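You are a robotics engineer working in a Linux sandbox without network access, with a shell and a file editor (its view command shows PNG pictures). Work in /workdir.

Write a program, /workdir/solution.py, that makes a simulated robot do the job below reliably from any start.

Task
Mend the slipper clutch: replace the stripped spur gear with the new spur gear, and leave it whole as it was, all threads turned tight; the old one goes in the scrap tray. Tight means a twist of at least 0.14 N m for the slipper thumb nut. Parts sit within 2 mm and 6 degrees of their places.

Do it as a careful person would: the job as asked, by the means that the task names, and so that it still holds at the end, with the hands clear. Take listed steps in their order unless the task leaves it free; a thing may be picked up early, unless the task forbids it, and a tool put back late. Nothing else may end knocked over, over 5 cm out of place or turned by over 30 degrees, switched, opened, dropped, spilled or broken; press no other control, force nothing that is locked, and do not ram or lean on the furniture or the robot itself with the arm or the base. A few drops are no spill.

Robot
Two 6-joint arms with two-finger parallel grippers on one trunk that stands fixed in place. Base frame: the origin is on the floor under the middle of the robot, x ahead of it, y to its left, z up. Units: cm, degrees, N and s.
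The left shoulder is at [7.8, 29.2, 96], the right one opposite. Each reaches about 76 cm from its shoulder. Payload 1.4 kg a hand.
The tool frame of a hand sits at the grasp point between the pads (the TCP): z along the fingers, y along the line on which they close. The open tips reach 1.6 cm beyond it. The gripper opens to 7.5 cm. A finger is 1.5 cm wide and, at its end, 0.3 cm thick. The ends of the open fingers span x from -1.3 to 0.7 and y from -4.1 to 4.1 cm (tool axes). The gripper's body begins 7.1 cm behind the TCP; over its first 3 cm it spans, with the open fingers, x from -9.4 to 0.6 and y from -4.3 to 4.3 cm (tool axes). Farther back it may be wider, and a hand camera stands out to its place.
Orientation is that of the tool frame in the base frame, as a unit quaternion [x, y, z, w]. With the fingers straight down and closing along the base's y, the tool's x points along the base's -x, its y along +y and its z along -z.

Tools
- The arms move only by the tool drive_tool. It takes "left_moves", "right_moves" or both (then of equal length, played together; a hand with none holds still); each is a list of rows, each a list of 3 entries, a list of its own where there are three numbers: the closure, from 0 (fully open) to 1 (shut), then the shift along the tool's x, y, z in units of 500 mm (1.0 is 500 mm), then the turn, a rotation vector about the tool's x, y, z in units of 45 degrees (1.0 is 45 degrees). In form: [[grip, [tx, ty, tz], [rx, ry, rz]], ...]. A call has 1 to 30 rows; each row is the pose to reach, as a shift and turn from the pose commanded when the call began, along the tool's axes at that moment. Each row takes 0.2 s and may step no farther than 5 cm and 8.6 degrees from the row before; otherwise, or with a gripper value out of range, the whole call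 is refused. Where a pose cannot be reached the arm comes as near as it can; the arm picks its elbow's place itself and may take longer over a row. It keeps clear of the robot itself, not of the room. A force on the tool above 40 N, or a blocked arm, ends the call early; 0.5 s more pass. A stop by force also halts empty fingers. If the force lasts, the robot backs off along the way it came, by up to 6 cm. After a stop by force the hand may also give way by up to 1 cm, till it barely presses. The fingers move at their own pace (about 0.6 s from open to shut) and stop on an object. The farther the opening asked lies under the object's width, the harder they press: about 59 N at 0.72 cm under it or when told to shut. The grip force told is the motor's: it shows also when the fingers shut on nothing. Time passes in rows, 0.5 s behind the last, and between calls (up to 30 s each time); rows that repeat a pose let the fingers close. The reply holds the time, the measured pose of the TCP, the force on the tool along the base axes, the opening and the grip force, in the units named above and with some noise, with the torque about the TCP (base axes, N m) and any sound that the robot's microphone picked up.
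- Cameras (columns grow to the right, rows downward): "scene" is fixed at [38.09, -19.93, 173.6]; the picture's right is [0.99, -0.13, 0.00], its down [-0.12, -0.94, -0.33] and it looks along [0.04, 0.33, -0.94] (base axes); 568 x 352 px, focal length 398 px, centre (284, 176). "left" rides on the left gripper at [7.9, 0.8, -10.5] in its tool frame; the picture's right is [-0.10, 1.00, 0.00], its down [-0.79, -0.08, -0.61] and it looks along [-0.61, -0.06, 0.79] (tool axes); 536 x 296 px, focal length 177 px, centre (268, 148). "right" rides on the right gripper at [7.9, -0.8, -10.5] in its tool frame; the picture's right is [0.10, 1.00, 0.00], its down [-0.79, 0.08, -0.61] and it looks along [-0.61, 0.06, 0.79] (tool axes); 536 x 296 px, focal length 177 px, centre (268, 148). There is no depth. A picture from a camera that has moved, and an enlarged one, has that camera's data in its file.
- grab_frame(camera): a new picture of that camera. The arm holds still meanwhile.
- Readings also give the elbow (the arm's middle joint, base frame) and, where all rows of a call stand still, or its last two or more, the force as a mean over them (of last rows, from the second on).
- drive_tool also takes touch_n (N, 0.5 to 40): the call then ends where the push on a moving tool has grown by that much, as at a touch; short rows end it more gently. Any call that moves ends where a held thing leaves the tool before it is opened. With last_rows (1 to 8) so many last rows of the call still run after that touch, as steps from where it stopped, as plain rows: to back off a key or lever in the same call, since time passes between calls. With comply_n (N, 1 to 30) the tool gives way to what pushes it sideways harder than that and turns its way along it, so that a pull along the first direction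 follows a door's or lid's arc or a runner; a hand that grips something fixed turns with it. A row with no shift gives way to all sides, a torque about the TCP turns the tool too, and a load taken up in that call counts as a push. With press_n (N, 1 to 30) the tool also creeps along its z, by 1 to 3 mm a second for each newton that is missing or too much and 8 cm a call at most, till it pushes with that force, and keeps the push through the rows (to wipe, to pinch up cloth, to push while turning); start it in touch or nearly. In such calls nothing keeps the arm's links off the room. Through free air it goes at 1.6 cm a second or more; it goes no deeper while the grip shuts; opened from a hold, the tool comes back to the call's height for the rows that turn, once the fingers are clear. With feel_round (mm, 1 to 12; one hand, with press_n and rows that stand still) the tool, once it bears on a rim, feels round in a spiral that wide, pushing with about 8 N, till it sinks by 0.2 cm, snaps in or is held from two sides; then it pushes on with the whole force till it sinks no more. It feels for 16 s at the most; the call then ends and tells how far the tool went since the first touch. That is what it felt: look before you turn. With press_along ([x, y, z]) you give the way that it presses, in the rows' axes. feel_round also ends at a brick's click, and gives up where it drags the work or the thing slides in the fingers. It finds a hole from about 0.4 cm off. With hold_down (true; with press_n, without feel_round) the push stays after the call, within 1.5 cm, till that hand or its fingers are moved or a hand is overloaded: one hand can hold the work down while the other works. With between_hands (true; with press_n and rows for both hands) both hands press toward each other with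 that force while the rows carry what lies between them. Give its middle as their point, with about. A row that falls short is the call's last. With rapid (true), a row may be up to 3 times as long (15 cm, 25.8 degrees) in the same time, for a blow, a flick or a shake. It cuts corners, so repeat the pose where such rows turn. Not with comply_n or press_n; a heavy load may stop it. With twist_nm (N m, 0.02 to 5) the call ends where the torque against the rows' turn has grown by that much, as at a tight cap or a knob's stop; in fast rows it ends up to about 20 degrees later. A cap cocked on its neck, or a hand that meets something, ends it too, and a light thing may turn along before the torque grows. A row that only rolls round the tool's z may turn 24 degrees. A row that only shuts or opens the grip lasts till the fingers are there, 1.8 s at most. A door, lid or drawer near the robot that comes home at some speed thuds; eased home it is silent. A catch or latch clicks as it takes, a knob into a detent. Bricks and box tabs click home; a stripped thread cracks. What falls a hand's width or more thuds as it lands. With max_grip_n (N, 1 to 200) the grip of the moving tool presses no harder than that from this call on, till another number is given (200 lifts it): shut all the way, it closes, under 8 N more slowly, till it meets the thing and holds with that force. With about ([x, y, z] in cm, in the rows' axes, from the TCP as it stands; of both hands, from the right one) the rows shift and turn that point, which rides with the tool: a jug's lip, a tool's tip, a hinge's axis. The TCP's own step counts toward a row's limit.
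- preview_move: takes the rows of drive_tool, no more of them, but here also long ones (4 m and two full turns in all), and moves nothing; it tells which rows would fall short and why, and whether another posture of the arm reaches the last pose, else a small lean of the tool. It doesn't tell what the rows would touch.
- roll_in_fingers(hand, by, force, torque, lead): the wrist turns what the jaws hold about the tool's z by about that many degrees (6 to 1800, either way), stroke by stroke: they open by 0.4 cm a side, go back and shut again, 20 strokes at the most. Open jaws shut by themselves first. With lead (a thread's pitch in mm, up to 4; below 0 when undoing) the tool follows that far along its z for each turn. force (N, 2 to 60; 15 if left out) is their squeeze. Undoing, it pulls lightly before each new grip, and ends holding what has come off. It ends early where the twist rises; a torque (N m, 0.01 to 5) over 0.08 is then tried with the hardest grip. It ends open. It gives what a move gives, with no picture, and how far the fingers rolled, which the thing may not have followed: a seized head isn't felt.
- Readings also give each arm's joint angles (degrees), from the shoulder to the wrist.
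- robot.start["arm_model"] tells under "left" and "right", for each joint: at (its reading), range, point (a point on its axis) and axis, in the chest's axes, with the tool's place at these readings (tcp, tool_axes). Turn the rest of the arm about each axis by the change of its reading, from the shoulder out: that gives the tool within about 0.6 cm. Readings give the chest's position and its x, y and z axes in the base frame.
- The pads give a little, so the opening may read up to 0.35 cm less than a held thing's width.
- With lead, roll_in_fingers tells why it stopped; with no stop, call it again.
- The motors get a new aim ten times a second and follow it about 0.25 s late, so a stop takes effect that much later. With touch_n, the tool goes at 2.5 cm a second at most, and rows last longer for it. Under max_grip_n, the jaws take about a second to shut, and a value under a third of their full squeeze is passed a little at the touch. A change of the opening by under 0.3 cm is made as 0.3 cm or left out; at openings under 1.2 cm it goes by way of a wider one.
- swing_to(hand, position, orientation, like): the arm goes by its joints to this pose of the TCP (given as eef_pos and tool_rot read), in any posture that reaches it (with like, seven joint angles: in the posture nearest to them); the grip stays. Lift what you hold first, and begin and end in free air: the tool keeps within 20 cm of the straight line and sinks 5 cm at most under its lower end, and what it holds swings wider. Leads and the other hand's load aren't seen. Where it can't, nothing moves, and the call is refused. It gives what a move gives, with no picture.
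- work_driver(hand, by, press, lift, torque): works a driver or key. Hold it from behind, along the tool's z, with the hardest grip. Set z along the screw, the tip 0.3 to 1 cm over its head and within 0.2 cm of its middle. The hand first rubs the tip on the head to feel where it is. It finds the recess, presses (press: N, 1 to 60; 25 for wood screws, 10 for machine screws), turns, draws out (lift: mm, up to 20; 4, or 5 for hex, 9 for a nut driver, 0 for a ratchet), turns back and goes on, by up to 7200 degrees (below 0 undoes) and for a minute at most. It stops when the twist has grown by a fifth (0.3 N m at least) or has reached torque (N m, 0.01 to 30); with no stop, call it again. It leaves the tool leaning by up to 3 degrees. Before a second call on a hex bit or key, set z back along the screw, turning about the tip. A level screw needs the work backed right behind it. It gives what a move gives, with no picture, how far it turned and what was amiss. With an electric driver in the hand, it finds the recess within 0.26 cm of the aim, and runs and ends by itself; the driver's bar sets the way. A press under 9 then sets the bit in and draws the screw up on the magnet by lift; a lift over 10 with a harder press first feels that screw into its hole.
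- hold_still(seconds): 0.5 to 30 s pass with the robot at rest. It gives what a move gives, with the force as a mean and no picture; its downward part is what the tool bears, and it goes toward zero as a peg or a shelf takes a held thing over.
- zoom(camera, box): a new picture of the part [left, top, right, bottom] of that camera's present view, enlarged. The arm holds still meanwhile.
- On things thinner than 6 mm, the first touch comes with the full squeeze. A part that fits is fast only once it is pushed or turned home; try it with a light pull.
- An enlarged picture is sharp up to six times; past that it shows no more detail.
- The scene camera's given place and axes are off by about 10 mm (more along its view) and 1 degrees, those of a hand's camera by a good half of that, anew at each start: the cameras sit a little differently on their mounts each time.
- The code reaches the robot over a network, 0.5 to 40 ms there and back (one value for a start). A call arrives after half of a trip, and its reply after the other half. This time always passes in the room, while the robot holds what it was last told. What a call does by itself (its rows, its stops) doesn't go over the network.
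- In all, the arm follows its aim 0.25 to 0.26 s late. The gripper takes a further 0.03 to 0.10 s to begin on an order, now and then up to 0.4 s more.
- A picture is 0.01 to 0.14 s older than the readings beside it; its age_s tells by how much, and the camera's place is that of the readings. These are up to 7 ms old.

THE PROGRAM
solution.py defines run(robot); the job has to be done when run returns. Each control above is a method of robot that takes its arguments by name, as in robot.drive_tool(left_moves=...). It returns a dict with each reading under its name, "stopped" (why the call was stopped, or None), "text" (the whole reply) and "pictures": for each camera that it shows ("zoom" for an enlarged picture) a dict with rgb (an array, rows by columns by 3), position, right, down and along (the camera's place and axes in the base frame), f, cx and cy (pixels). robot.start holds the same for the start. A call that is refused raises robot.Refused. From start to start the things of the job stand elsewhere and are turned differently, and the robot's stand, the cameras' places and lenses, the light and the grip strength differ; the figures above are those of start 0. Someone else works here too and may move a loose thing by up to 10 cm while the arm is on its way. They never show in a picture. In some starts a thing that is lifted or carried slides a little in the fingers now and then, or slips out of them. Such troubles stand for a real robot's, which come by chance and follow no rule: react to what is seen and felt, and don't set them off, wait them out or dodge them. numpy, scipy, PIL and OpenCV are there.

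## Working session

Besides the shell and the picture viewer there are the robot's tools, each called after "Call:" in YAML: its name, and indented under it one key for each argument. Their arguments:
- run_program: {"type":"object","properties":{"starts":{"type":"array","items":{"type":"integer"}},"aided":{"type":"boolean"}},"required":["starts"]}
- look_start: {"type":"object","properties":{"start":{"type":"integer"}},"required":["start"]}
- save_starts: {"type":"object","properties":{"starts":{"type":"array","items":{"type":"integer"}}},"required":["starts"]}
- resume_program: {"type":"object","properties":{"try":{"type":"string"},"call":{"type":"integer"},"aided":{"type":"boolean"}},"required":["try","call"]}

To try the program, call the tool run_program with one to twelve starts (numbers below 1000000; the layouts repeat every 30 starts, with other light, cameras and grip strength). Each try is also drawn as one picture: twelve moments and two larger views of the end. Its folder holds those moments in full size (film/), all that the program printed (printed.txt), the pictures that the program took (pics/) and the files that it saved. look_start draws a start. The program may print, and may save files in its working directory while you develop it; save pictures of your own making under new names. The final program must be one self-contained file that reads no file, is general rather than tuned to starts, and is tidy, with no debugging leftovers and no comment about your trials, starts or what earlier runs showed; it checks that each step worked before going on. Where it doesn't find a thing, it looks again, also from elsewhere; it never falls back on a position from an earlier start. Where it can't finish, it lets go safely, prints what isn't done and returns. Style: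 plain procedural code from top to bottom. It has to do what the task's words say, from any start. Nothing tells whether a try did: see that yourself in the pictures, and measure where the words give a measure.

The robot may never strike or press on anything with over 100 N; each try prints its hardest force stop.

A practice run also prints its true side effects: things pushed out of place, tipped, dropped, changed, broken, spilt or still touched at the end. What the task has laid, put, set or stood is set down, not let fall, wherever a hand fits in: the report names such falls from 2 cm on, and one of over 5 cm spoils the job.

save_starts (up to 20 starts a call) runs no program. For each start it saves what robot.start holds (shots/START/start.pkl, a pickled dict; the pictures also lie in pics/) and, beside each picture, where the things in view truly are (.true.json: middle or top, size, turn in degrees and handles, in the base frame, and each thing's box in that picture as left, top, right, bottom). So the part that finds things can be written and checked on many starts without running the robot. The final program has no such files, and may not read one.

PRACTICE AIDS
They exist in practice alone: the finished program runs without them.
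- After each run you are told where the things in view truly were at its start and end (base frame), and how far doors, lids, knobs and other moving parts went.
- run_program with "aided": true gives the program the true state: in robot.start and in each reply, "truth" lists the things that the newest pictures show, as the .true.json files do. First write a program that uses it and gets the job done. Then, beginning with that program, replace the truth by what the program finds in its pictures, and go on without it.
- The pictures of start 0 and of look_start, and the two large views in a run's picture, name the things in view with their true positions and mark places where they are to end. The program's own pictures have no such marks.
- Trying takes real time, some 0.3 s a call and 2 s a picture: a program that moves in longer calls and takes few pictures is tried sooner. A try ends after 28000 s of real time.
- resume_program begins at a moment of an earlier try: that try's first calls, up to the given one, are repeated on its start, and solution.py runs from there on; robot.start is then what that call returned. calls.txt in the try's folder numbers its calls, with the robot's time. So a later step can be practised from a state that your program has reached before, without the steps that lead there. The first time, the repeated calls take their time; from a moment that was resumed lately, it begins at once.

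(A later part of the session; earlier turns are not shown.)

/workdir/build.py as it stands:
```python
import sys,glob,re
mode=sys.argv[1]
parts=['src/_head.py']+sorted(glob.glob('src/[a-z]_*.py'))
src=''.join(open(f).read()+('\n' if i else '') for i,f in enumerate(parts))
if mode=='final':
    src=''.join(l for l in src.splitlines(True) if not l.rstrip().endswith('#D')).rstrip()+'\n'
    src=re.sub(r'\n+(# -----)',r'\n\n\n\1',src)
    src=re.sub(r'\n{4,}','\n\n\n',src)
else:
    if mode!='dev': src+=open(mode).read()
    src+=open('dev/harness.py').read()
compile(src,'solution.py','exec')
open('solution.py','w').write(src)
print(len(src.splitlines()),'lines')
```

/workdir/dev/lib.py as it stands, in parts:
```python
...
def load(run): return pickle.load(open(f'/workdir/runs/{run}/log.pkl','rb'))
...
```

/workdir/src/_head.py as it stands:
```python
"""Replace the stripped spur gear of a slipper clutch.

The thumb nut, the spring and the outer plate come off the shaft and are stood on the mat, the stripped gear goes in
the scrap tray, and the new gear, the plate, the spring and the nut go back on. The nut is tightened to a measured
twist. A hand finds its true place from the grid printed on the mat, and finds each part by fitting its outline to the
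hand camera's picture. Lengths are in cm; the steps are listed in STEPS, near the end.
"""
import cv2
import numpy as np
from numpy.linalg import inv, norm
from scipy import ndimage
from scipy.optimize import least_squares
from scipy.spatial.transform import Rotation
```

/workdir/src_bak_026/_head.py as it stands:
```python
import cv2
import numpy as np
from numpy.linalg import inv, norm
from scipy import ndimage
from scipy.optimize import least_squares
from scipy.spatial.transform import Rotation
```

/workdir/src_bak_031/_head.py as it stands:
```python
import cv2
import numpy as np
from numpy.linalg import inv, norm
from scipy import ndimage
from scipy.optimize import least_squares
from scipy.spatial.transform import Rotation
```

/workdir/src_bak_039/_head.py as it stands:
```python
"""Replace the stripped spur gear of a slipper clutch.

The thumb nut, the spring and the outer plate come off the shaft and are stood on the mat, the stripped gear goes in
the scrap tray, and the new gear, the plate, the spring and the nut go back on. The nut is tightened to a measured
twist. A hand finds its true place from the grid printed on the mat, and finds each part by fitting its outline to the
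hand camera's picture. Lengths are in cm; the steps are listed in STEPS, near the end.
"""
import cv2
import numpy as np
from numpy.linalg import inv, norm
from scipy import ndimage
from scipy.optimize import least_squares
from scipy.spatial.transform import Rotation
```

View /workdir/runs/039_start211/film.png

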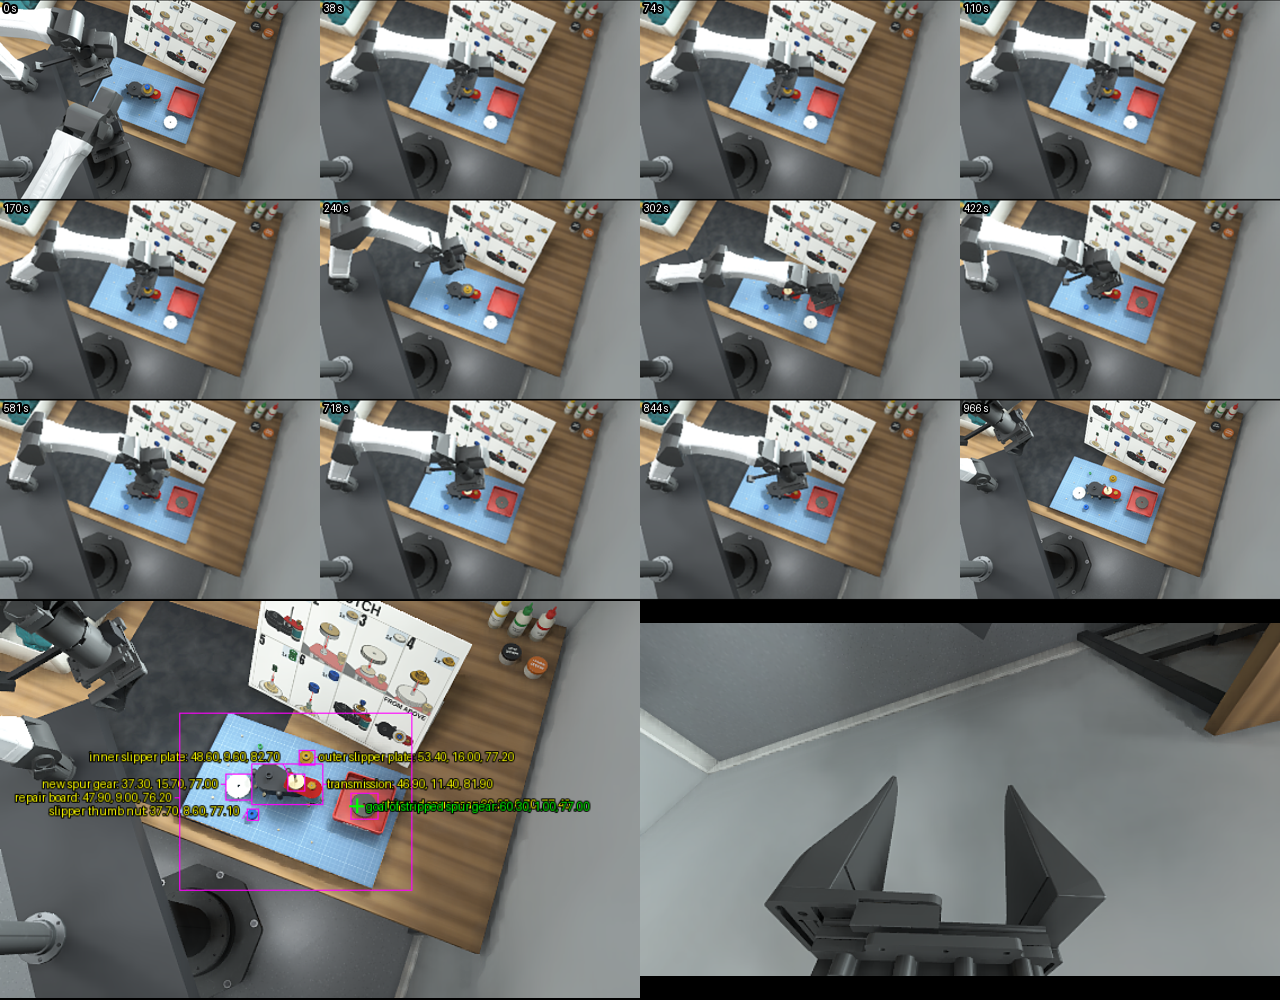

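View /workdir/runs/039_start218/film.png

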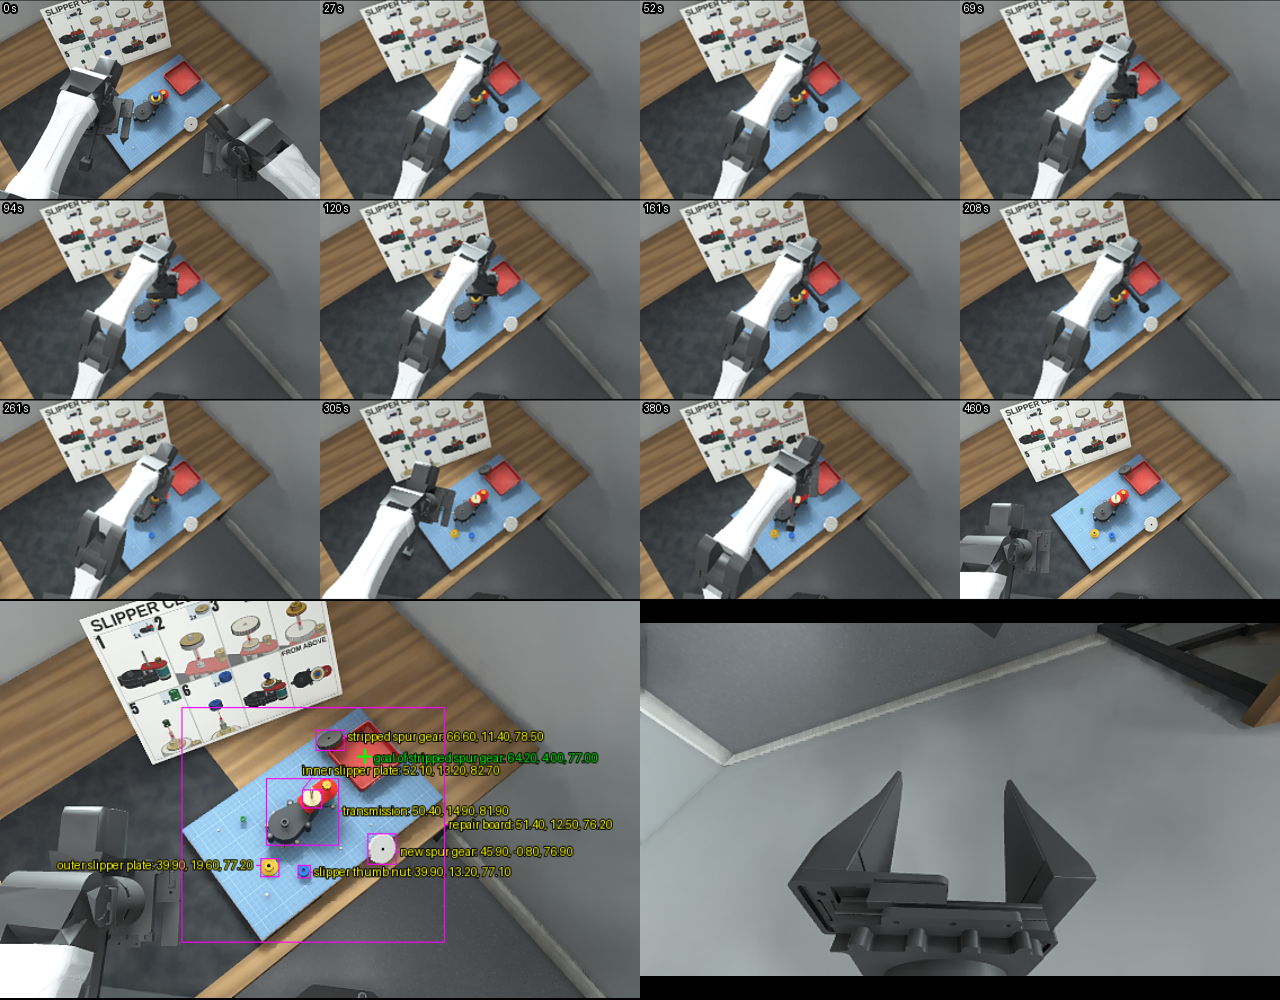

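```bash
cd /workdir; ls runs/039_start211 runs/039_start218; ls runs/039_start211/pics | wc -l; grep -n -i "stop" runs/039_start211/calls.txt | head; sed -n 1,5p runs/039_start211/calls.txt; cat dev/harness.py; cat dev/brief.sh
```

```text
runs/039_start211:
calls.txt
film
film.png
pics
printed.txt
solution.py

runs/039_start218:
calls.txt
film
film.png
pics
printed.txt
solution.py
608
1 5.2 s drive_tool
2 7.2 s drive_tool
3 8.3 s drive_tool
4 8.3 s zoom
5 9.6 s drive_tool

# ---- dev harness
import pickle
np.set_printoptions(precision=3,suppress=True,linewidth=220)
LOG=[]
NOTES=open('notes.txt','w')
def say(*a): print(f"[{len(LOG)-1}] t={job['readings'].get('t')}",*a,file=NOTES,flush=True)
class Rec:
    def __init__(s,robot):
        s.r=robot; s.start=robot.start; s.Refused=robot.Refused; LOG.append(('start',{},robot.start))
    def __getattr__(s,n):
        def f(**k):
            r=getattr(s.r,n)(**k)
            LOG.append((n,k,r))
            return r
        return f
_run=run
def run(robot):
    import traceback
    try: _run(Rec(robot))
    except Exception:
        traceback.print_exc(file=NOTES); NOTES.flush(); print('EXC',traceback.format_exc()[-300:])
    pickle.dump(LOG,open('log.pkl','wb'))
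    pickle.dump({k:v for k,v in job.items() if k!='robot'},open('job.pkl','wb'))
NAMES={'nut':'thumb nut','spring':'slipper spring','plate':'outer slipper','old gear':'stripped','new gear':'new spur','shaft':'inner slipper','trans':'transmission','tray':'scrap tray'}
def truth(name):
    T=[t for t in job['readings'].get('truth',[]) if 'centre' in t]
    B=[t for t in T if t['name']=='repair board']
    if B: job['tmat']=frame([*B[0]['centre'][:2],76.6],yaw_matrix(-45))
    for t in T:
        if NAMES[name] in t['name'] and 'tmat' in job: return f"<{name} {np.round(carry(inv(job['tmat']),t['centre']),2).tolist()} y{t['yaw']:.0f} t{t['tilt']:.0f}>"
    return ''
def proof(arm,tilt):
    out=[];h0=heading_of(arm);c=nut_centre(arm,tilt);t0=reading(arm,'torque')[2]
    for d in (1.0,2.0):
        drive(arm,joint_path(arm,[frame(c)@grip_pose('nut',h0-d,tilt)]*3));out.append((d,round(float(h0-heading_of(arm)),1),float(reading(arm,'torque')[2])))
    return float(t0),out
#!/bin/bash
# brief.sh run...: the unusual lines of the notes
for r in "$@"; do echo "--- $r"; grep -E 'SETBACK|STOPPED|Traceback|Error|locate .* None|tighten|preview|mat \[|  File' $r/notes.txt | cut -c1-${W:-200} | awk '/locate/{n++;next}{print}END{print "blind locates:",n+0}'; 
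awk '/ hold /{for(i=1;i<=NF;i++){if($i=="slid")s=$(i+1); if($i=="tipped"){t=$(i+1);sh=$(i+2)}} if(s>0.09||t>5||sh<0.5)print}' $r/notes.txt | cut -c1-200; echo "plunges: $(grep -c plunge $r/notes.txt)"; done
```

```bash
cd /workdir && cp solution.py solution_final_039.py && python3 build.py dev
```

```text
1959 lines
```

Call:
run_program:
  starts: [211,218,219,210,217]
  aided: true

```text
start 211: the program ran to its end; ended at 710 s after 425 calls; force stops 0; side effects: none; picture: runs/040_start211/film.png
truly, at the start (base frame, cm): new spur gear middle [52.2, -5.0, 77.0], turned 128.0 degrees; outer slipper plate middle [48.6, 9.7, 84.5], turned -45.0 degrees; slipper thumb nut middle [48.6, 9.7, 86.9], turned -45.0 degrees; stripped spur gear middle [48.6, 9.7, 83.5], turned -45.0 degrees; scrap tray top [60.6, 0.5, 77.0], turned -45.0 degrees; transmission middle [46.9, 11.4, 81.9], turned -45.0 degrees; repair board middle [47.9, 9.0, 76.2], turned -45.0 degrees; scrap tray middle [60.6, 0.5, 77.8], turned -45.0 degrees; slipper leaflet middle [68.5, 27.7, 88.3], turned -54.0 degrees
truly, at the end (base frame, cm): inner slipper plate middle [48.6, 9.7, 82.7], turned -45.0 degrees; new spur gear middle [48.6, 9.7, 83.5], turned 100.0 degrees; outer slipper plate middle [48.6, 9.7, 84.5], turned -49.0 degrees; slipper spring middle [48.6, 9.7, 85.7], turned -43.0 degrees; slipper thumb nut middle [48.6, 9.7, 86.9], turned -65.0 degrees; stripped spur gear middle [60.7, 0.3, 77.4], turned -25.0 degrees; scrap tray top [60.6, 0.5, 77.0], turned -45.0 degrees; transmission middle [46.9, 11.4, 81.9], turned -45.0 degrees; repair board middle [47.9, 9.0, 76.2], turned -45.0 degrees
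Setback: the fingers missed the new gear
The nut holds against a twist of 0.28 N m.

start 218: the program ran to its end; ended at 735 s after 429 calls; force stops 0; side effects: none; picture: runs/040_start218/film.png
truly, at the start (base frame, cm): new spur gear middle [46.0, -0.7, 76.9], turned -140.0 degrees; outer slipper plate middle [52.1, 13.2, 84.5], turned -45.0 degrees; slipper thumb nut middle [52.1, 13.2, 86.9], turned -45.0 degrees; stripped spur gear middle [52.1, 13.2, 83.5], turned -45.0 degrees; scrap tray top [64.1, 4.0, 77.0], turned -45.0 degrees; transmission middle [50.4, 14.9, 81.9], turned -45.0 degrees; repair board middle [51.4, 12.5, 76.2], turned -45.0 degrees; scrap tray middle [64.1, 4.0, 77.8], turned -45.0 degrees
truly, at the end (base frame, cm): inner slipper plate middle [52.1, 13.2, 82.7], turned -47.0 degrees; new spur gear middle [52.1, 13.2, 83.5], turned -72.0 degrees; outer slipper plate middle [52.1, 13.2, 84.5], turned -50.0 degrees; slipper spring middle [52.1, 13.2, 85.7], turned -64.0 degrees; slipper thumb nut middle [52.1, 13.2, 86.9], turned -59.0 degrees; stripped spur gear middle [63.0, 4.5, 77.4], turned -42.0 degrees; scrap tray top [64.1, 4.0, 77.0], turned -45.0 degrees; transmission middle [50.4, 15.0, 81.9], turned -45.0 degrees; repair board middle [51.4, 12.5, 76.2], turned -45.0 degrees
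The nut holds against a twist of 0.28 N m.

start 219: the program ran to its end; ended at 708 s after 435 calls; force stops 0; side effects: none; picture: runs/040_start219/film.png
truly, at the start (base frame, cm): new spur gear middle [42.1, 0.1, 77.0], turned -108.0 degrees; outer slipper plate middle [41.5, 16.8, 84.5], turned -45.0 degrees; slipper thumb nut middle [41.5, 16.8, 86.9], turned -45.0 degrees; stripped spur gear middle [41.5, 16.8, 83.5], turned -45.0 degrees; scrap tray top [53.5, 7.6, 77.0], turned -45.0 degrees; transmission middle [39.8, 18.5, 81.9], turned -45.0 degrees; repair board middle [40.8, 16.1, 76.2], turned -45.0 degrees; scrap tray middle [53.5, 7.6, 77.8], turned -45.0 degrees; slipper leaflet middle [60.6, 38.4, 88.3], turned -39.0 degrees
truly, at the end (base frame, cm): new spur gear middle [41.5, 16.7, 83.5], turned -84.0 degrees; outer slipper plate middle [41.5, 16.8, 84.5], turned -37.0 degrees; slipper spring middle [41.5, 16.8, 85.7], turned -45.0 degrees; slipper thumb nut middle [41.5, 16.8, 86.9], turned -49.0 degrees; stripped spur gear middle [53.2, 7.5, 77.4], turned 15.0 degrees; scrap tray top [53.5, 7.6, 77.0], turned -45.0 degrees; transmission middle [39.8, 18.5, 81.9], turned -45.0 degrees; repair board middle [40.8, 16.1, 76.2], turned -45.0 degrees; slipper leaflet middle [60.6, 38.4, 88.3], turned -39.0 degrees
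Setback: the plate is not where it was
The nut holds against a twist of 0.23 N m.

start 210: the program ran to its end; ended at 698 s after 390 calls; force stops 0; side effects: none; picture: runs/040_start210/film.png
truly, at the start (base frame, cm): new spur gear middle [44.3, -4.8, 77.0], turned -91.0 degrees; outer slipper plate middle [45.0, 13.2, 84.5], turned -45.0 degrees; slipper thumb nut middle [45.0, 13.2, 86.9], turned -45.0 degrees; stripped spur gear middle [45.0, 13.2, 83.5], turned -45.0 degrees; scrap tray top [57.1, 4.0, 77.0], turned -45.0 degrees; transmission middle [43.3, 14.9, 81.9], turned -45.0 degrees; repair board middle [44.3, 12.5, 76.2], turned -45.0 degrees; scrap tray middle [57.1, 4.0, 77.8], turned -45.0 degrees; slipper leaflet middle [65.8, 34.5, 88.3], turned -56.0 degrees
truly, at the end (base frame, cm): new spur gear middle [45.0, 13.2, 83.5], turned -75.0 degrees; outer slipper plate middle [45.0, 13.2, 84.5], turned -50.0 degrees; slipper spring middle [45.1, 13.2, 85.7], turned -51.0 degrees; slipper thumb nut middle [45.0, 13.2, 86.9], turned -73.0 degrees; stripped spur gear middle [57.4, 3.7, 77.4], turned -25.0 degrees; scrap tray top [57.1, 4.0, 77.0], turned -45.0 degrees; transmission middle [43.3, 15.0, 81.9], turned -45.0 degrees; repair board middle [44.3, 12.5, 76.2], turned -45.0 degrees
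The nut holds against a twist of 0.28 N m.

start 217: the program ran to its end; ended at 746 s after 427 calls; force stops 0; side effects: none; picture: runs/040_start217/film.png
truly, at the start (base frame, cm): inner slipper plate middle [52.1, 20.3, 82.7], turned -45.0 degrees; new spur gear middle [41.9, 14.2, 77.0], turned 113.0 degrees; outer slipper plate middle [52.1, 20.3, 84.5], turned -45.0 degrees; slipper thumb nut middle [52.1, 20.3, 86.9], turned -45.0 degrees; stripped spur gear middle [52.1, 20.3, 83.5], turned -45.0 degrees; scrap tray top [64.1, 11.1, 77.0], turned -45.0 degrees; transmission middle [50.4, 22.0, 81.9], turned -45.0 degrees; repair board middle [51.4, 19.6, 76.2], turned -45.0 degrees
truly, at the end (base frame, cm): inner slipper plate middle [52.1, 20.3, 82.7], turned -47.0 degrees; new spur gear middle [52.1, 20.3, 83.5], turned 122.0 degrees; outer slipper plate middle [52.1, 20.3, 84.5], turned -51.0 degrees; slipper spring middle [52.1, 20.3, 85.7], turned -52.0 degrees; slipper thumb nut middle [52.1, 20.3, 86.9], turned -56.0 degrees; stripped spur gear middle [63.0, 11.4, 77.4], turned -42.0 degrees; scrap tray top [64.1, 11.1, 77.0], turned -45.0 degrees; transmission middle [50.4, 22.0, 81.9], turned -45.0 degrees; repair board middle [51.4, 19.6, 76.2], turned -45.0 degrees
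The nut holds against a twist of 0.27 N m.
```

```bash
cd /workdir && dev/brief.sh runs/040_start211 runs/040_start218 | cut -c1-220; awk '$2>285 && $2<400' runs/039_start211/calls.txt | awk '{printf "%s:%s:%s  ", $1,$2,substr($4,1,2)}'; echo; ls runs/039_start211/pics | sed -n 1,8p; cat runs/039_start211/pics/$(ls runs/039_start211/pics | grep json | sed -n 60p)
```

```text
--- runs/040_start211
[8] t=9.5 mat [49.869  9.186 76.6  ] -44.524960833511386 0.6653645833333334
[192] t=323.6 SETBACK the fingers missed the new gear <new gear [12.94, -6.86, 0.4] y128 t0>
[420] t=703.4 tighten 0.06 [0.115 0.145 0.235 0.215 0.365 0.215 0.225 0.255 0.265 0.285 0.325] <nut [0.0, 0.99, 10.3] y-65 t0> <trans [-2.4, 0.99, 5.3] y-45 t0>
blind locates: 0
plunges: 4
--- runs/040_start218
[8] t=9.3 mat [53.502 12.086 76.6  ] -46.308362871587455 0.5455729166666665
[424] t=728.2 tighten 0.06 [0.22 0.29 0.26 0.2  0.18 0.22 0.25 0.38 0.26] <nut [-0.0, 0.99, 10.3] y-59 t0> <trans [-2.47, 1.06, 5.3] y-45 t0>
blind locates: 0
[334] t=481.5 hold nut [-0.002  0.     1.958] slid 0.13 tipped 0.5 0.96 [ 0.026  1.09  13.524] <nut [0.0, 1.13, 13.9] y-15 t1>
plunges: 5
161:285.9:dr  162:286.6:dr  163:286.6:zo  164:286.7:gr  165:289.2:dr  166:291.7:dr  167:292.0:pr  168:293.4:dr  169:293.4:zo  170:293.5:gr  171:295.0:dr  172:295.0:zo  173:295.0:zo  174:297.3:dr  175:298.6:dr  176:299.3:dr  177:300.0:dr  178:301.5:dr  179:301.5:zo  180:301.6:zo  181:302.5:pr  182:303.4:dr  183:305.6:dr  184:305.6:zo  185:305.7:zo  186:309.3:dr  187:310.0:dr  188:311.1:dr  189:314.3:dr  190:315.0:dr  191:316.7:dr  192:320.0:dr  193:320.7:dr  194:322.9:dr  195:323.8:dr  196:325.5:dr  197:326.4:dr  198:326.4:pr  199:330.2:dr  200:330.2:zo  201:330.2:gr  202:330.4:zo  203:331.2:pr  204:331.9:dr  205:338.4:dr  206:339.7:dr  207:339.7:zo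  208:339.7:zo  209:343.2:dr  210:344.3:dr  211:347.2:dr  212:350.9:dr  213:351.8:dr  214:354.6:dr  215:358.7:dr  216:359.4:dr  217:361.7:dr  218:362.8:dr  219:364.3:dr  220:365.2:dr  221:365.3:pr  222:369.0:dr  223:369.0:zo  224:369.1:gr  225:369.3:zo  226:370.0:pr  227:370.9:dr  228:375.7:dr  229:375.7:zo  230:375.7:zo  231:379.4:dr  232:380.1:dr  233:381.4:dr  234:384.6:dr  235:385.3:dr  236:387.0:dr  237:390.1:dr  238:390.9:dr  239:392.0:dr  240:392.0:zo  241:392.1:zo  242:393.9:dr  243:393.9:zo  244:394.1:pr  245:397.2:dr  246:397.2:zo  247:397.2:zo  248:397.3:zo  249:399.7:dr  
000_left.json
000_left.png
000_right.json
000_right.png
000_scene.json
000_scene.png
005_zoom.json
005_zoom.png
{"position": [40.14, -6.76, 89.11], "right": [-0.0075, 0.9992, -0.039], "down": [0.3996, 0.0387, 0.9159], "along": [0.9167, -0.0088, -0.3995], "f": 353.7, "cx": 268.0, "cy": 296.0, "age_s": 0.036}
```

```bash
cd /workdir && ls runs/039_start211/pics | grep png | tr '\n' ' ' | cut -c1-2600; cat > dev/sheet.py <<'E'
import sys,glob
from PIL import Image,ImageDraw
d=sys.argv[1]; ids=sys.argv[3:]
fs=[]
for i in ids:
    fs+=sorted(glob.glob(f'{d}/pics/{int(i):03d}_*.png'))
W,H=536,296;c=3
S=Image.new('RGB',(W*c,H*((len(fs)+c-1)//c)))
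for k,f in enumerate(fs):
    im=Image.open(f).convert('RGB').resize((W,H)); ImageDraw.Draw(im).text((4,4),f.split('/')[-1],fill=(255,255,0)); S.paste(im,(W*(k%c),H*(k//c)))
S.save(sys.argv[2])
E
```

```text
000_left.png 000_right.png 000_scene.png 005_zoom.png 007_zoom.png 008_zoom.png 009_left.png 014_zoom.png 015_left.png 016_zoom.png 021_zoom.png 022_zoom.png 112_zoom.png 113_zoom.png 114_zoom.png 115_zoom.png 117_zoom.png 118_zoom.png 120_zoom.png 123_zoom.png 124_zoom.png 130_zoom.png 131_zoom.png 135_zoom.png 136_zoom.png 141_zoom.png 142_zoom.png 144_zoom.png 147_zoom.png 148_zoom.png 154_zoom.png 155_zoom.png 159_zoom.png 160_zoom.png 164_zoom.png 165_zoom.png 168_zoom.png 171_zoom.png 172_zoom.png 177_zoom.png 178_zoom.png 183_zoom.png 184_zoom.png 188_zoom.png 189_zoom.png 191_zoom.png 196_zoom.png 197_left.png 202_zoom.png 203_left.png 205_zoom.png 206_zoom.png 213_zoom.png 214_zoom.png 218_zoom.png 219_zoom.png 235_zoom.png 236_left.png 237_zoom.png 243_zoom.png 244_zoom.png 260_zoom.png 261_left.png 262_zoom.png 266_zoom.png 267_zoom.png 278_zoom.png 279_zoom.png 281_zoom.png 284_zoom.png 285_zoom.png 286_zoom.png 290_zoom.png 291_zoom.png 293_zoom.png 294_zoom.png 296_zoom.png 297_zoom.png 301_zoom.png 302_zoom.png 303_zoom.png 306_zoom.png 314_zoom.png 316_zoom.png 317_zoom.png 319_zoom.png 320_zoom.png 324_zoom.png 325_zoom.png 326_zoom.png 329_zoom.png 332_zoom.png 335_zoom.png 343_zoom.png 345_zoom.png 347_zoom.png 348_zoom.png 350_zoom.png 351_zoom.png 355_zoom.png 356_zoom.png 357_zoom.png 360_zoom.png 363_zoom.png 366_zoom.png 368_zoom.png 369_zoom.png 371_zoom.png 372_zoom.png 376_zoom.png 377_zoom.png 383_zoom.png 384_zoom.png 388_zoom.png 389_zoom.png 400_zoom.png 401_zoom.png 403_zoom.png 406_zoom.png 407_zoom.png 408_zoom.png 411_zoom.png 424_zoom.png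 426_zoom.png 428_zoom.png 429_zoom.png 431_zoom.png 432_zoom.png 436_zoom.png 437_zoom.png 438_zoom.png 441_zoom.png 448_zoom.png 452_zoom.png 454_zoom.png 455_zoom.png 457_zoom.png 458_zoom.png 462_zoom.png 463_zoom.png 464_zoom.png 467_zoom.png 471_zoom.png 473_zoom.png 474_zoom.png 477_zoom.png 478_zoom.png 482_zoom.png 483_zoom.png 484_zoom.png 487_zoom.png 489_zoom.png 492_zoom.png 494_zoom.png 496_zoom.png 497_zoom.png 499_zoom.png 500_zoom.png 504_zoom.png 505_zoom.png 512_zoom.png 513_zoom.png 517_zoom.png 518_zoom.png 528_zoom.png 529_zoom.png 531_zoom.png 534_zoom.png 535_zoom.png 536_zoom.png 539_zoom.png 540_zoom.png 542_zoom.png 543_zoom.png 546_zoom.png 547_zoom.png 551_zoom.png 552_zoom.png 553_zoom.png 556_zoom.png 558_zoom.png 560_zoom.png 562_zoom.png 563_zoom.png 565_zoom.png 566_zoom.png 570_zoom.png 571_zoom.png 572_zoom.png 575_zoom.png 577_zoom.png 588_zoom.png 592_zoom.png 594_zoom.png 595_zoom.png 597_zoom.png 598_zoom.png 602_zoom.png 603_zoom.png 604_zoom.pn
```

```bash
cd /workdir && tail -3 runs/039_start211/calls.txt; sed -n 10,30p runs/039_start211/calls.txt | tr '\n' ';'; python3 dev/sheet.py runs/039_start211 /tmp/s.png 196 197 202 203 205 206 213 214 218 219 235 236 237 243 244
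```

```text
812 962.0 s zoom
813 962.1 s zoom
814 966.1 s drive_tool
10 10.8 s preview_move;11 13.0 s drive_tool;12 13.0 s zoom;13 13.0 s grab_frame;14 13.2 s zoom;15 13.4 s preview_move;16 14.3 s drive_tool;17 17.7 s drive_tool;18 17.7 s zoom;19 17.7 s zoom;20 20.1 s drive_tool;21 20.8 s drive_tool;22 21.7 s drive_tool;23 26.5 s drive_tool;24 27.4 s drive_tool;25 32.1 s drive_tool;26 33.6 s drive_tool;27 38.4 s drive_tool;28 39.3 s drive_tool;29 44.1 s drive_tool;30 45.6 s drive_tool;
```

View /tmp/s.png

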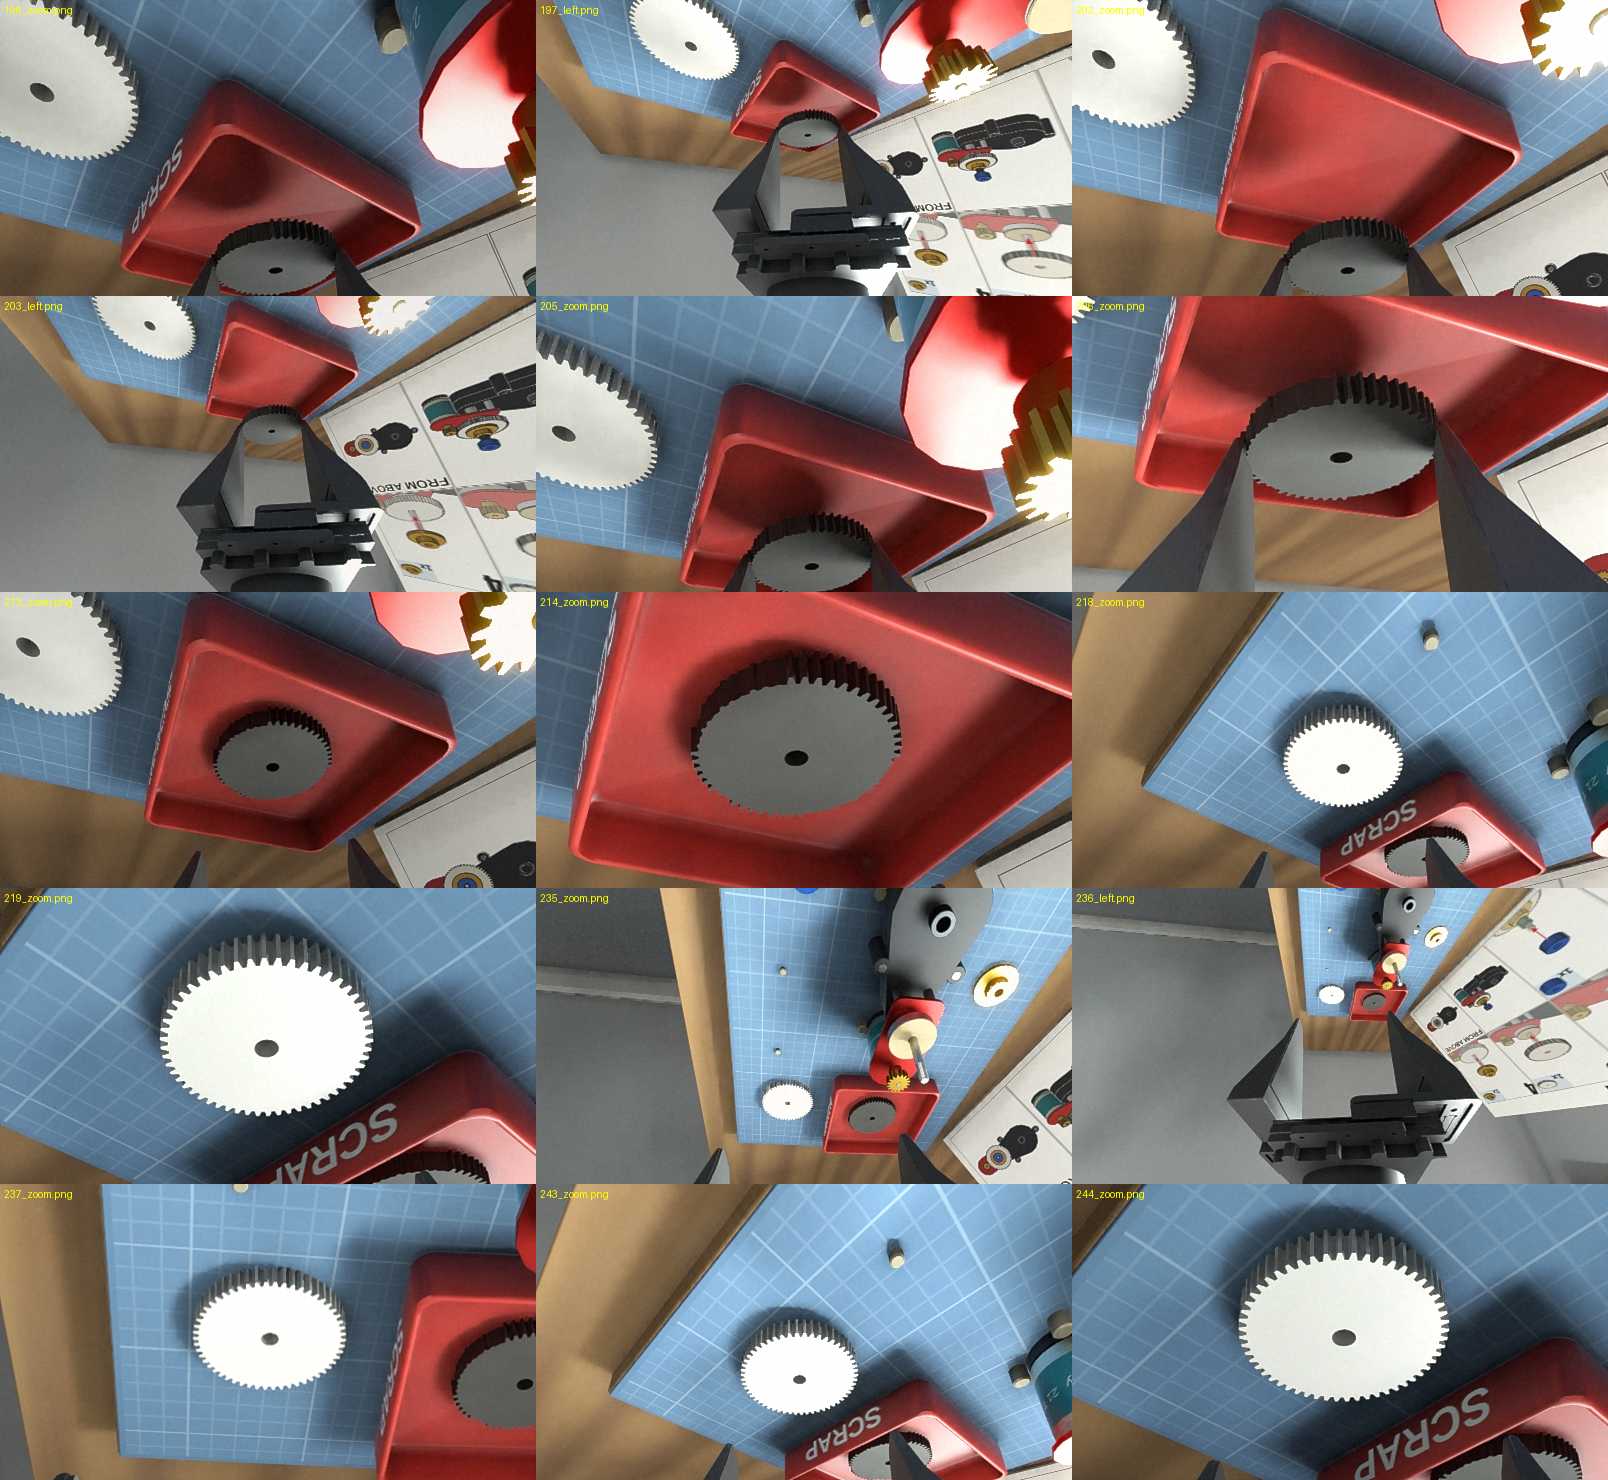

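```bash
cd /workdir && awk -F'[][]' '$2>=176 && $2<=225' runs/040_start211/notes.txt | cut -c1-230; grep -n '#D' src/h_handle.py src/f_room.py src/b_arm.py | cut -c1-260
```

```text
[177] t=302.8 locate left [-0.375 -0.34  -0.136 -0.003 -0.169 -0.305]
[178] t=302.8 loose old gear [15.308  2.967  0.4  ] 0.0 0.67 <old gear [15.27, 2.97, 0.8] y-25 t0>
[178] t=302.8 ===== put on the new gear
[180] t=304.9 travel 4 -0.07 -0.07
[182] t=310.1 locate left [ 0.769  0.583  0.04  -0.155 -0.079  0.138]
[183] t=310.1 loose new gear [12.842 -6.825  0.001] 0.0 0.98 <new gear [12.94, -6.86, 0.4] y128 t0>
[185] t=313.6 approach 0 [0.089 0.058 0.276]
[188] t=317.5 approach 1 [-0.037  0.026 -0.35 ]
[191] t=321.3 approach 2 [-0.213 -0.166 -0.399]
[192] t=323.6 closed new gear 0.0 <new gear [12.94, -6.86, 0.4] y128 t0>
[192] t=323.6 SETBACK the fingers missed the new gear <new gear [12.94, -6.86, 0.4] y128 t0>
[198] t=330.5 locate left [ 0.035 -0.263 -0.316  0.008  0.347 -0.175]
[199] t=330.5 tray [14.667  2.75   0.407] 0.82 0.94 0.66 <tray [14.99, 2.97, 1.2] y-45 t0>
[199] t=330.5 tray [14.653  2.706 -0.493] 0.8 0.93 0.65 <tray [14.99, 2.97, 1.2] y-45 t0>
[200] t=330.5 loose new gear [12.904 -6.808  0.   ] 0.0 1.0 <new gear [12.94, -6.86, 0.4] y128 t0>
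[204] t=336.0 locate left [ 0.159  0.495  0.436  0.13  -0.137  0.066]
[205] t=336.0 loose new gear [12.891 -6.845  0.001] 0.0 1.0 <new gear [12.94, -6.86, 0.4] y128 t0>
[207] t=339.9 approach 0 [ 0.085  0.004 -0.113]
[208] t=341.2 closed new gear 5.12 <new gear [12.73, -6.79, 0.4] y128 t1>
[209] t=341.2 locate left [-0.071 -0.025  0.014 -0.01   0.091 -0.053]
[210] t=341.2 grip fit [0.054 0.041 0.   ] 0.6604651162790698
[212] t=343.1 hold new gear [-0.02  -0.     2.016] slid 0.004 tipped 0.9 0.98 [12.543 -6.443  2.823] <new gear [12.59, -6.79, 3.1] y128 t1>
[215] t=346.1 locate left [ 0.212 -0.356 -0.284 -0.436 -0.058 -0.166]
[217] t=346.1 hold new gear [-0.02  -0.     2.016] slid 0.005 tipped 0.9 0.93 [ 0.071  0.547 13.074] <new gear [0.07, 0.49, 13.5] y102 t0>
[217] t=346.1 on shaft shaft [-0.016  0.986  0.   ] 0.62 <shaft [0.0, 0.99, 6.1] y-43 t0>
[220] t=349.0 locate left [-0.043  0.053  0.082  0.01  -0.137 -0.033]
[220] t=349.0 line [-0.167 -0.094] False
[221] t=350.4 line [-0.155 -0.058] False
[222] t=351.7 line [ 0.034 -0.183] False
[223] t=353.0 line [-0.048 -0.076] False
[224] t=354.3 line [-0.05  -0.037] False
[225] t=354.3 locate left [ 0.024  0.026 -0.049 -0.098 -0.059  0.033]
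[225] t=354.3 line [-0.022 -0.053] True
src/h_handle.py:61:    say("closed", name, finger_gap(arm), truth(name))  #D
src/h_handle.py:69:        say("grip fit", fit[:3, 3] - pose[:3, 3], share)  #D
src/h_handle.py:91:    say("hold", name, hold[:3, 3], "slid", round(norm(slid), 3), "tipped", round(tipped, 1), round(share, 2), was[:3, 3], truth(name))  #D
src/h_handle.py:158:    say("down", name, held_part(arm)[:3, 3], goal[:3, 3], truth(name))  #D
src/f_room.py:119:    say("preview", reply["text"][:200]) if "short" in reply["text"] else None  #D
src/f_room.py:162:    say("travel", height, round(best[0], 2), round(at_ends, 2)) if best[0] < 0.8 else None  #D
src/f_room.py:192:        say("approach", attempt, miss)  #D
src/b_arm.py:166:            say("STOPPED", stopped) if "torque" not in stopped else None  #D
src/b_arm.py:190:    job.setdefault("moves", []).append((arm["side"], path, aims, read_angles(arm), stopped))  #D
```

```bash
cd /workdir && python3 dev/sheet.py runs/039_start211 /tmp/s.png 266 267 278 279 281 284 285 286 290 291 293 294 296 297 301
```

```text
(no output)
```

View /tmp/s.png

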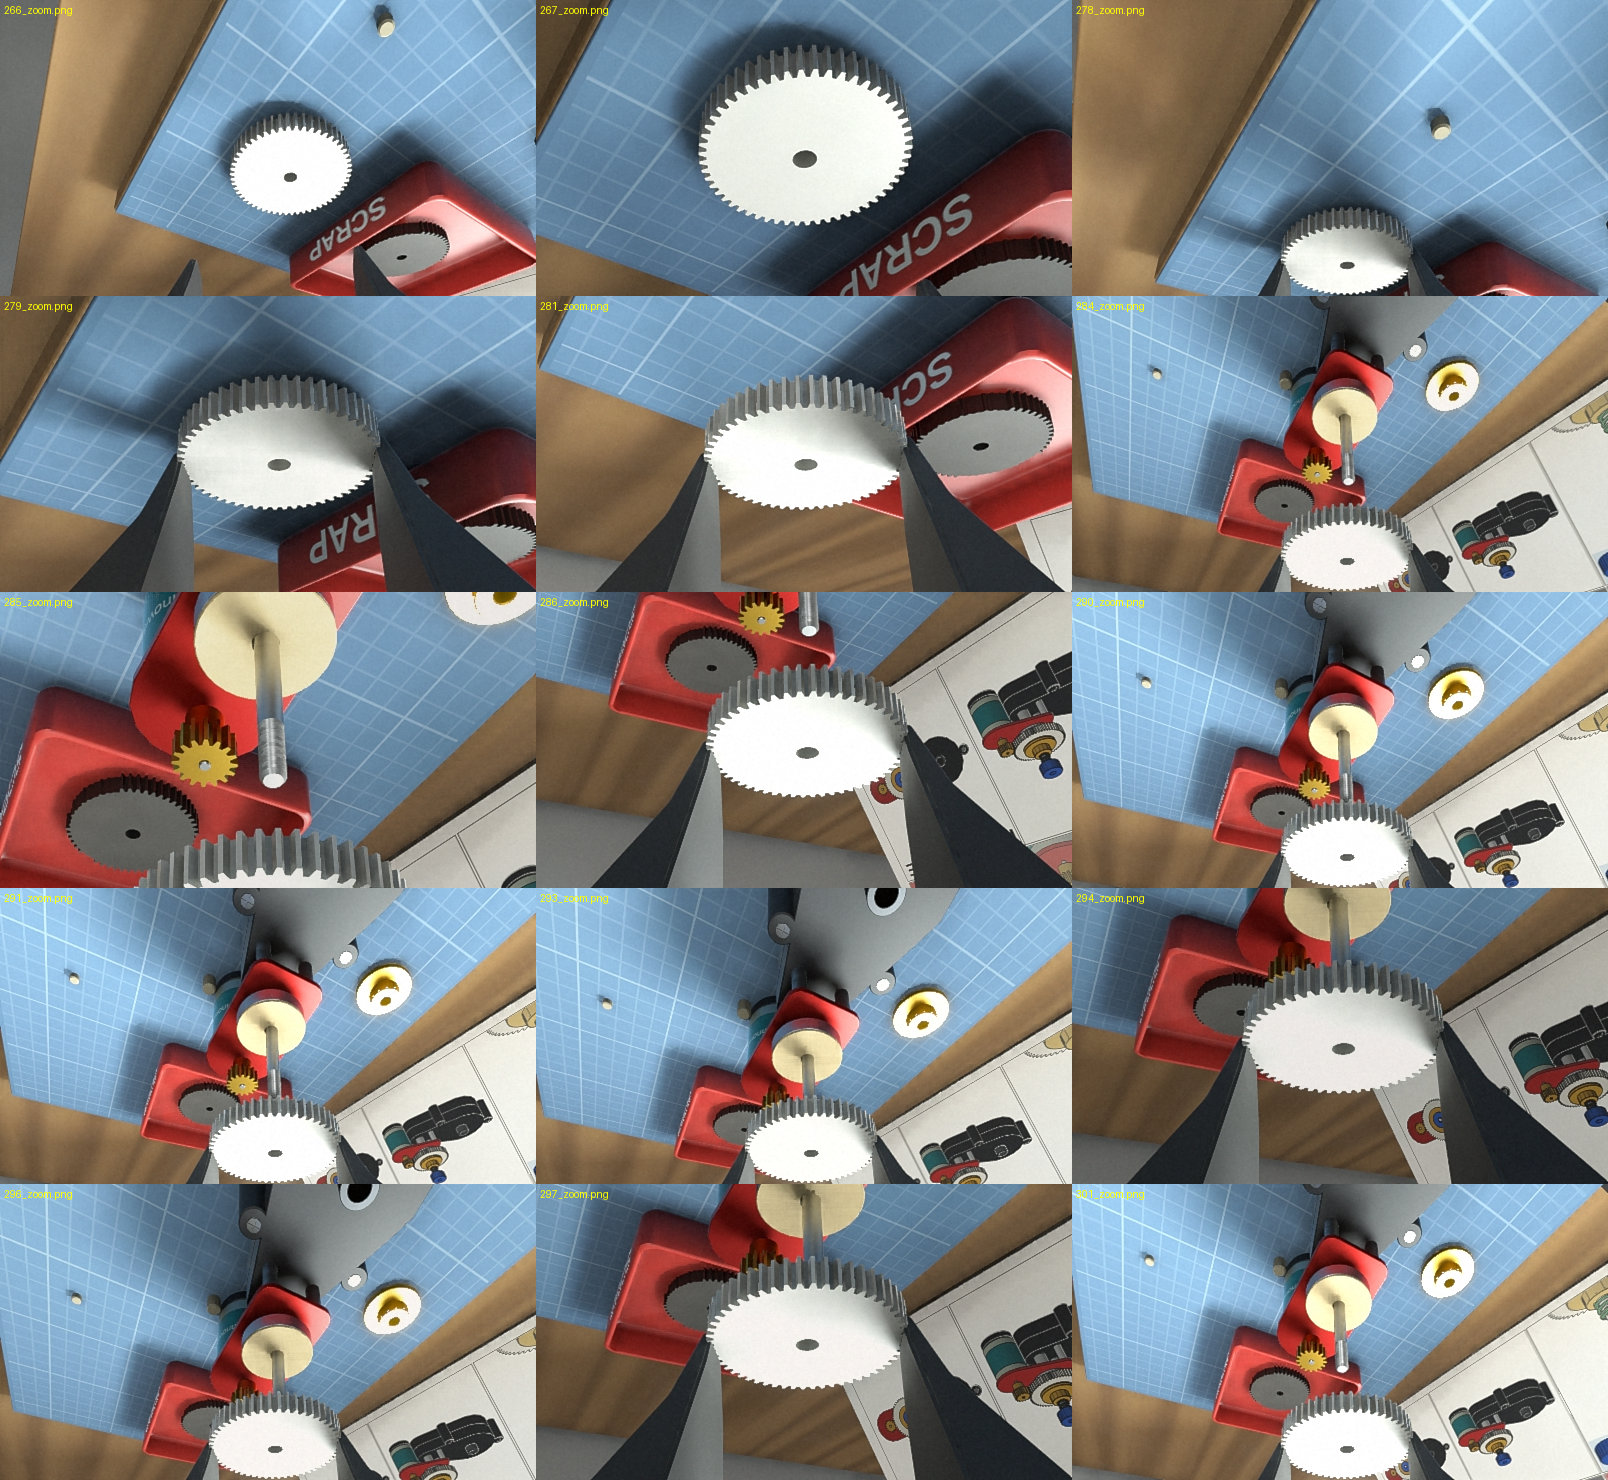

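```bash
cd /workdir && cat dev/stub.py; python3 - <<'E'
import pickle,numpy as np
np.set_printoptions(precision=2,suppress=True,linewidth=200)
L=pickle.load(open('runs/040_start211/log.pkl','rb'))
for i in list(range(180,195))+list(range(202,212)):
    n,k,r=L[i]
    if n=='drive_tool': print(i,len(k['left_moves']),r['t'],r['left_eef_pos'],r['left_wrist_force'],r['left_torque'],r['left_joint angles'],r['left_gripper_width'])
    else: print(i,n)
E
```

```text
exec(open('/workdir/dev/lib.py').read())
def restore(run):
    job.clear();job.update(loadjob(run))
    class R:
        Refused=RuntimeError
        def preview_move(s,**k): return {'text':''}
    job['robot']=R()
180 1 304.9 [58.97, 0.41, 80.98] [-19.6, 10.2, -2.8] [0.09, 0.09, -0.01] [30.5, 74.4, 0.0, 27.3, 49.4, 99.7, 19.8] 6.73
181 23 310.1 [52.04, -6.56, 82.31] [8.9, -8.0, -0.3] [0.1, 0.08, -0.02] [42.0, 62.1, 0.0, 49.5, 40.5, 112.4, 42.7] 6.73
182 zoom
183 zoom
184 9 312.8 [50.98, -6.32, 79.44] [1.7, -0.8, 0.2] [0.03, 0.1, -0.03] [42.5, 61.0, 0.0, 58.1, 33.1, 112.5, 43.1] 6.73
185 1 313.6 [50.93, -6.3, 79.28] [-3.6, 3.2, -1.0] [-0.01, -0.04, -0.05] [42.5, 61.0, 0.0, 58.4, 32.9, 112.5, 43.1] 6.73
186 5 315.1 [51.17, -6.0, 81.18] [-0.3, 0.1, -1.1] [-0.08, -0.02, 0.03] [42.2, 60.1, 0.0, 55.9, 36.7, 112.8, 42.9] 6.73
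187 6 316.8 [51.0, -6.39, 79.78] [-1.6, 1.1, 1.7] [0.0, 0.02, 0.0] [42.6, 60.9, 0.0, 57.6, 33.7, 112.6, 42.9] 6.73
188 1 317.5 [51.05, -6.36, 79.9] [4.1, -4.1, -1.0] [0.03, 0.05, -0.01] [42.5, 60.8, 0.0, 57.6, 33.8, 112.6, 42.9] 6.73
189 4 318.8 [51.18, -6.13, 81.02] [-0.1, 1.0, -1.8] [-0.08, -0.06, 0.05] [42.2, 60.4, 0.0, 55.5, 36.7, 112.4, 42.7] 6.73
190 6 320.6 [51.17, -6.46, 79.81] [-0.4, 0.4, 1.2] [0.03, 0.05, -0.01] [42.5, 61.4, 0.0, 56.6, 34.2, 112.8, 42.9] 6.73
191 1 321.3 [51.32, -6.35, 79.95] [-6.8, 5.5, -0.1] [-0.02, -0.04, 0.0] [42.4, 61.3, 0.0, 56.5, 34.2, 112.8, 42.9] 6.73
192 1 323.6 [51.42, -6.49, 80.22] [1.4, -1.4, 0.2] [0.01, 0.02, 0.02] [42.4, 61.3, 0.0, 56.0, 34.5, 112.9, 42.8] 0.0
193 1 324.5 [51.43, -6.48, 80.21] [0.0, -0.5, -0.3] [0.03, 0.05, -0.01] [42.4, 61.3, 0.0, 56.0, 34.5, 112.8, 42.8] 3.6
194 6 326.2 [51.65, -6.4, 83.02] [0.2, 0.1, -1.4] [0.0, -0.03, 0.0] [42.2, 60.0, 0.0, 52.0, 39.8, 112.8, 42.7] 3.6
202 1 332.9 [39.89, 5.37, 97.31] [3.5, -3.3, 0.4] [0.0, -0.03, 0.02] [35.4, 20.1, 0.0, 83.0, 53.3, 89.1, 2.4] 6.7
203 13 336.0 [51.54, -5.95, 82.95] [-5.0, 5.2, -0.3] [-0.01, 0.04, -0.04] [41.9, 58.6, 0.0, 54.9, 38.2, 112.5, 42.5] 6.7
204 zoom
205 zoom
206 11 339.2 [50.84, -6.31, 79.42] [0.9, -0.9, 1.3] [0.05, 0.07, -0.08] [42.7, 60.6, 0.0, 59.0, 32.6, 112.8, 43.2] 6.7
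207 1 339.9 [50.85, -6.27, 79.48] [-5.2, 5.3, 0.3] [-0.06, -0.05, -0.01] [42.6, 60.5, 0.0, 59.1, 32.6, 112.8, 43.1] 6.7
208 1 341.2 [50.78, -6.17, 79.23] [-2.4, 1.4, 0.3] [-0.04, -0.07, -0.03] [42.6, 60.5, 0.0, 59.6, 32.3, 112.8, 43.1] 5.12
209 zoom
210 zoom
211 6 343.1 [50.81, -5.84, 82.01] [-1.8, 1.0, -1.6] [-0.05, -0.07, 0.02] [42.3, 58.4, 0.0, 57.1, 37.2, 112.7, 43.0] 5.12
```

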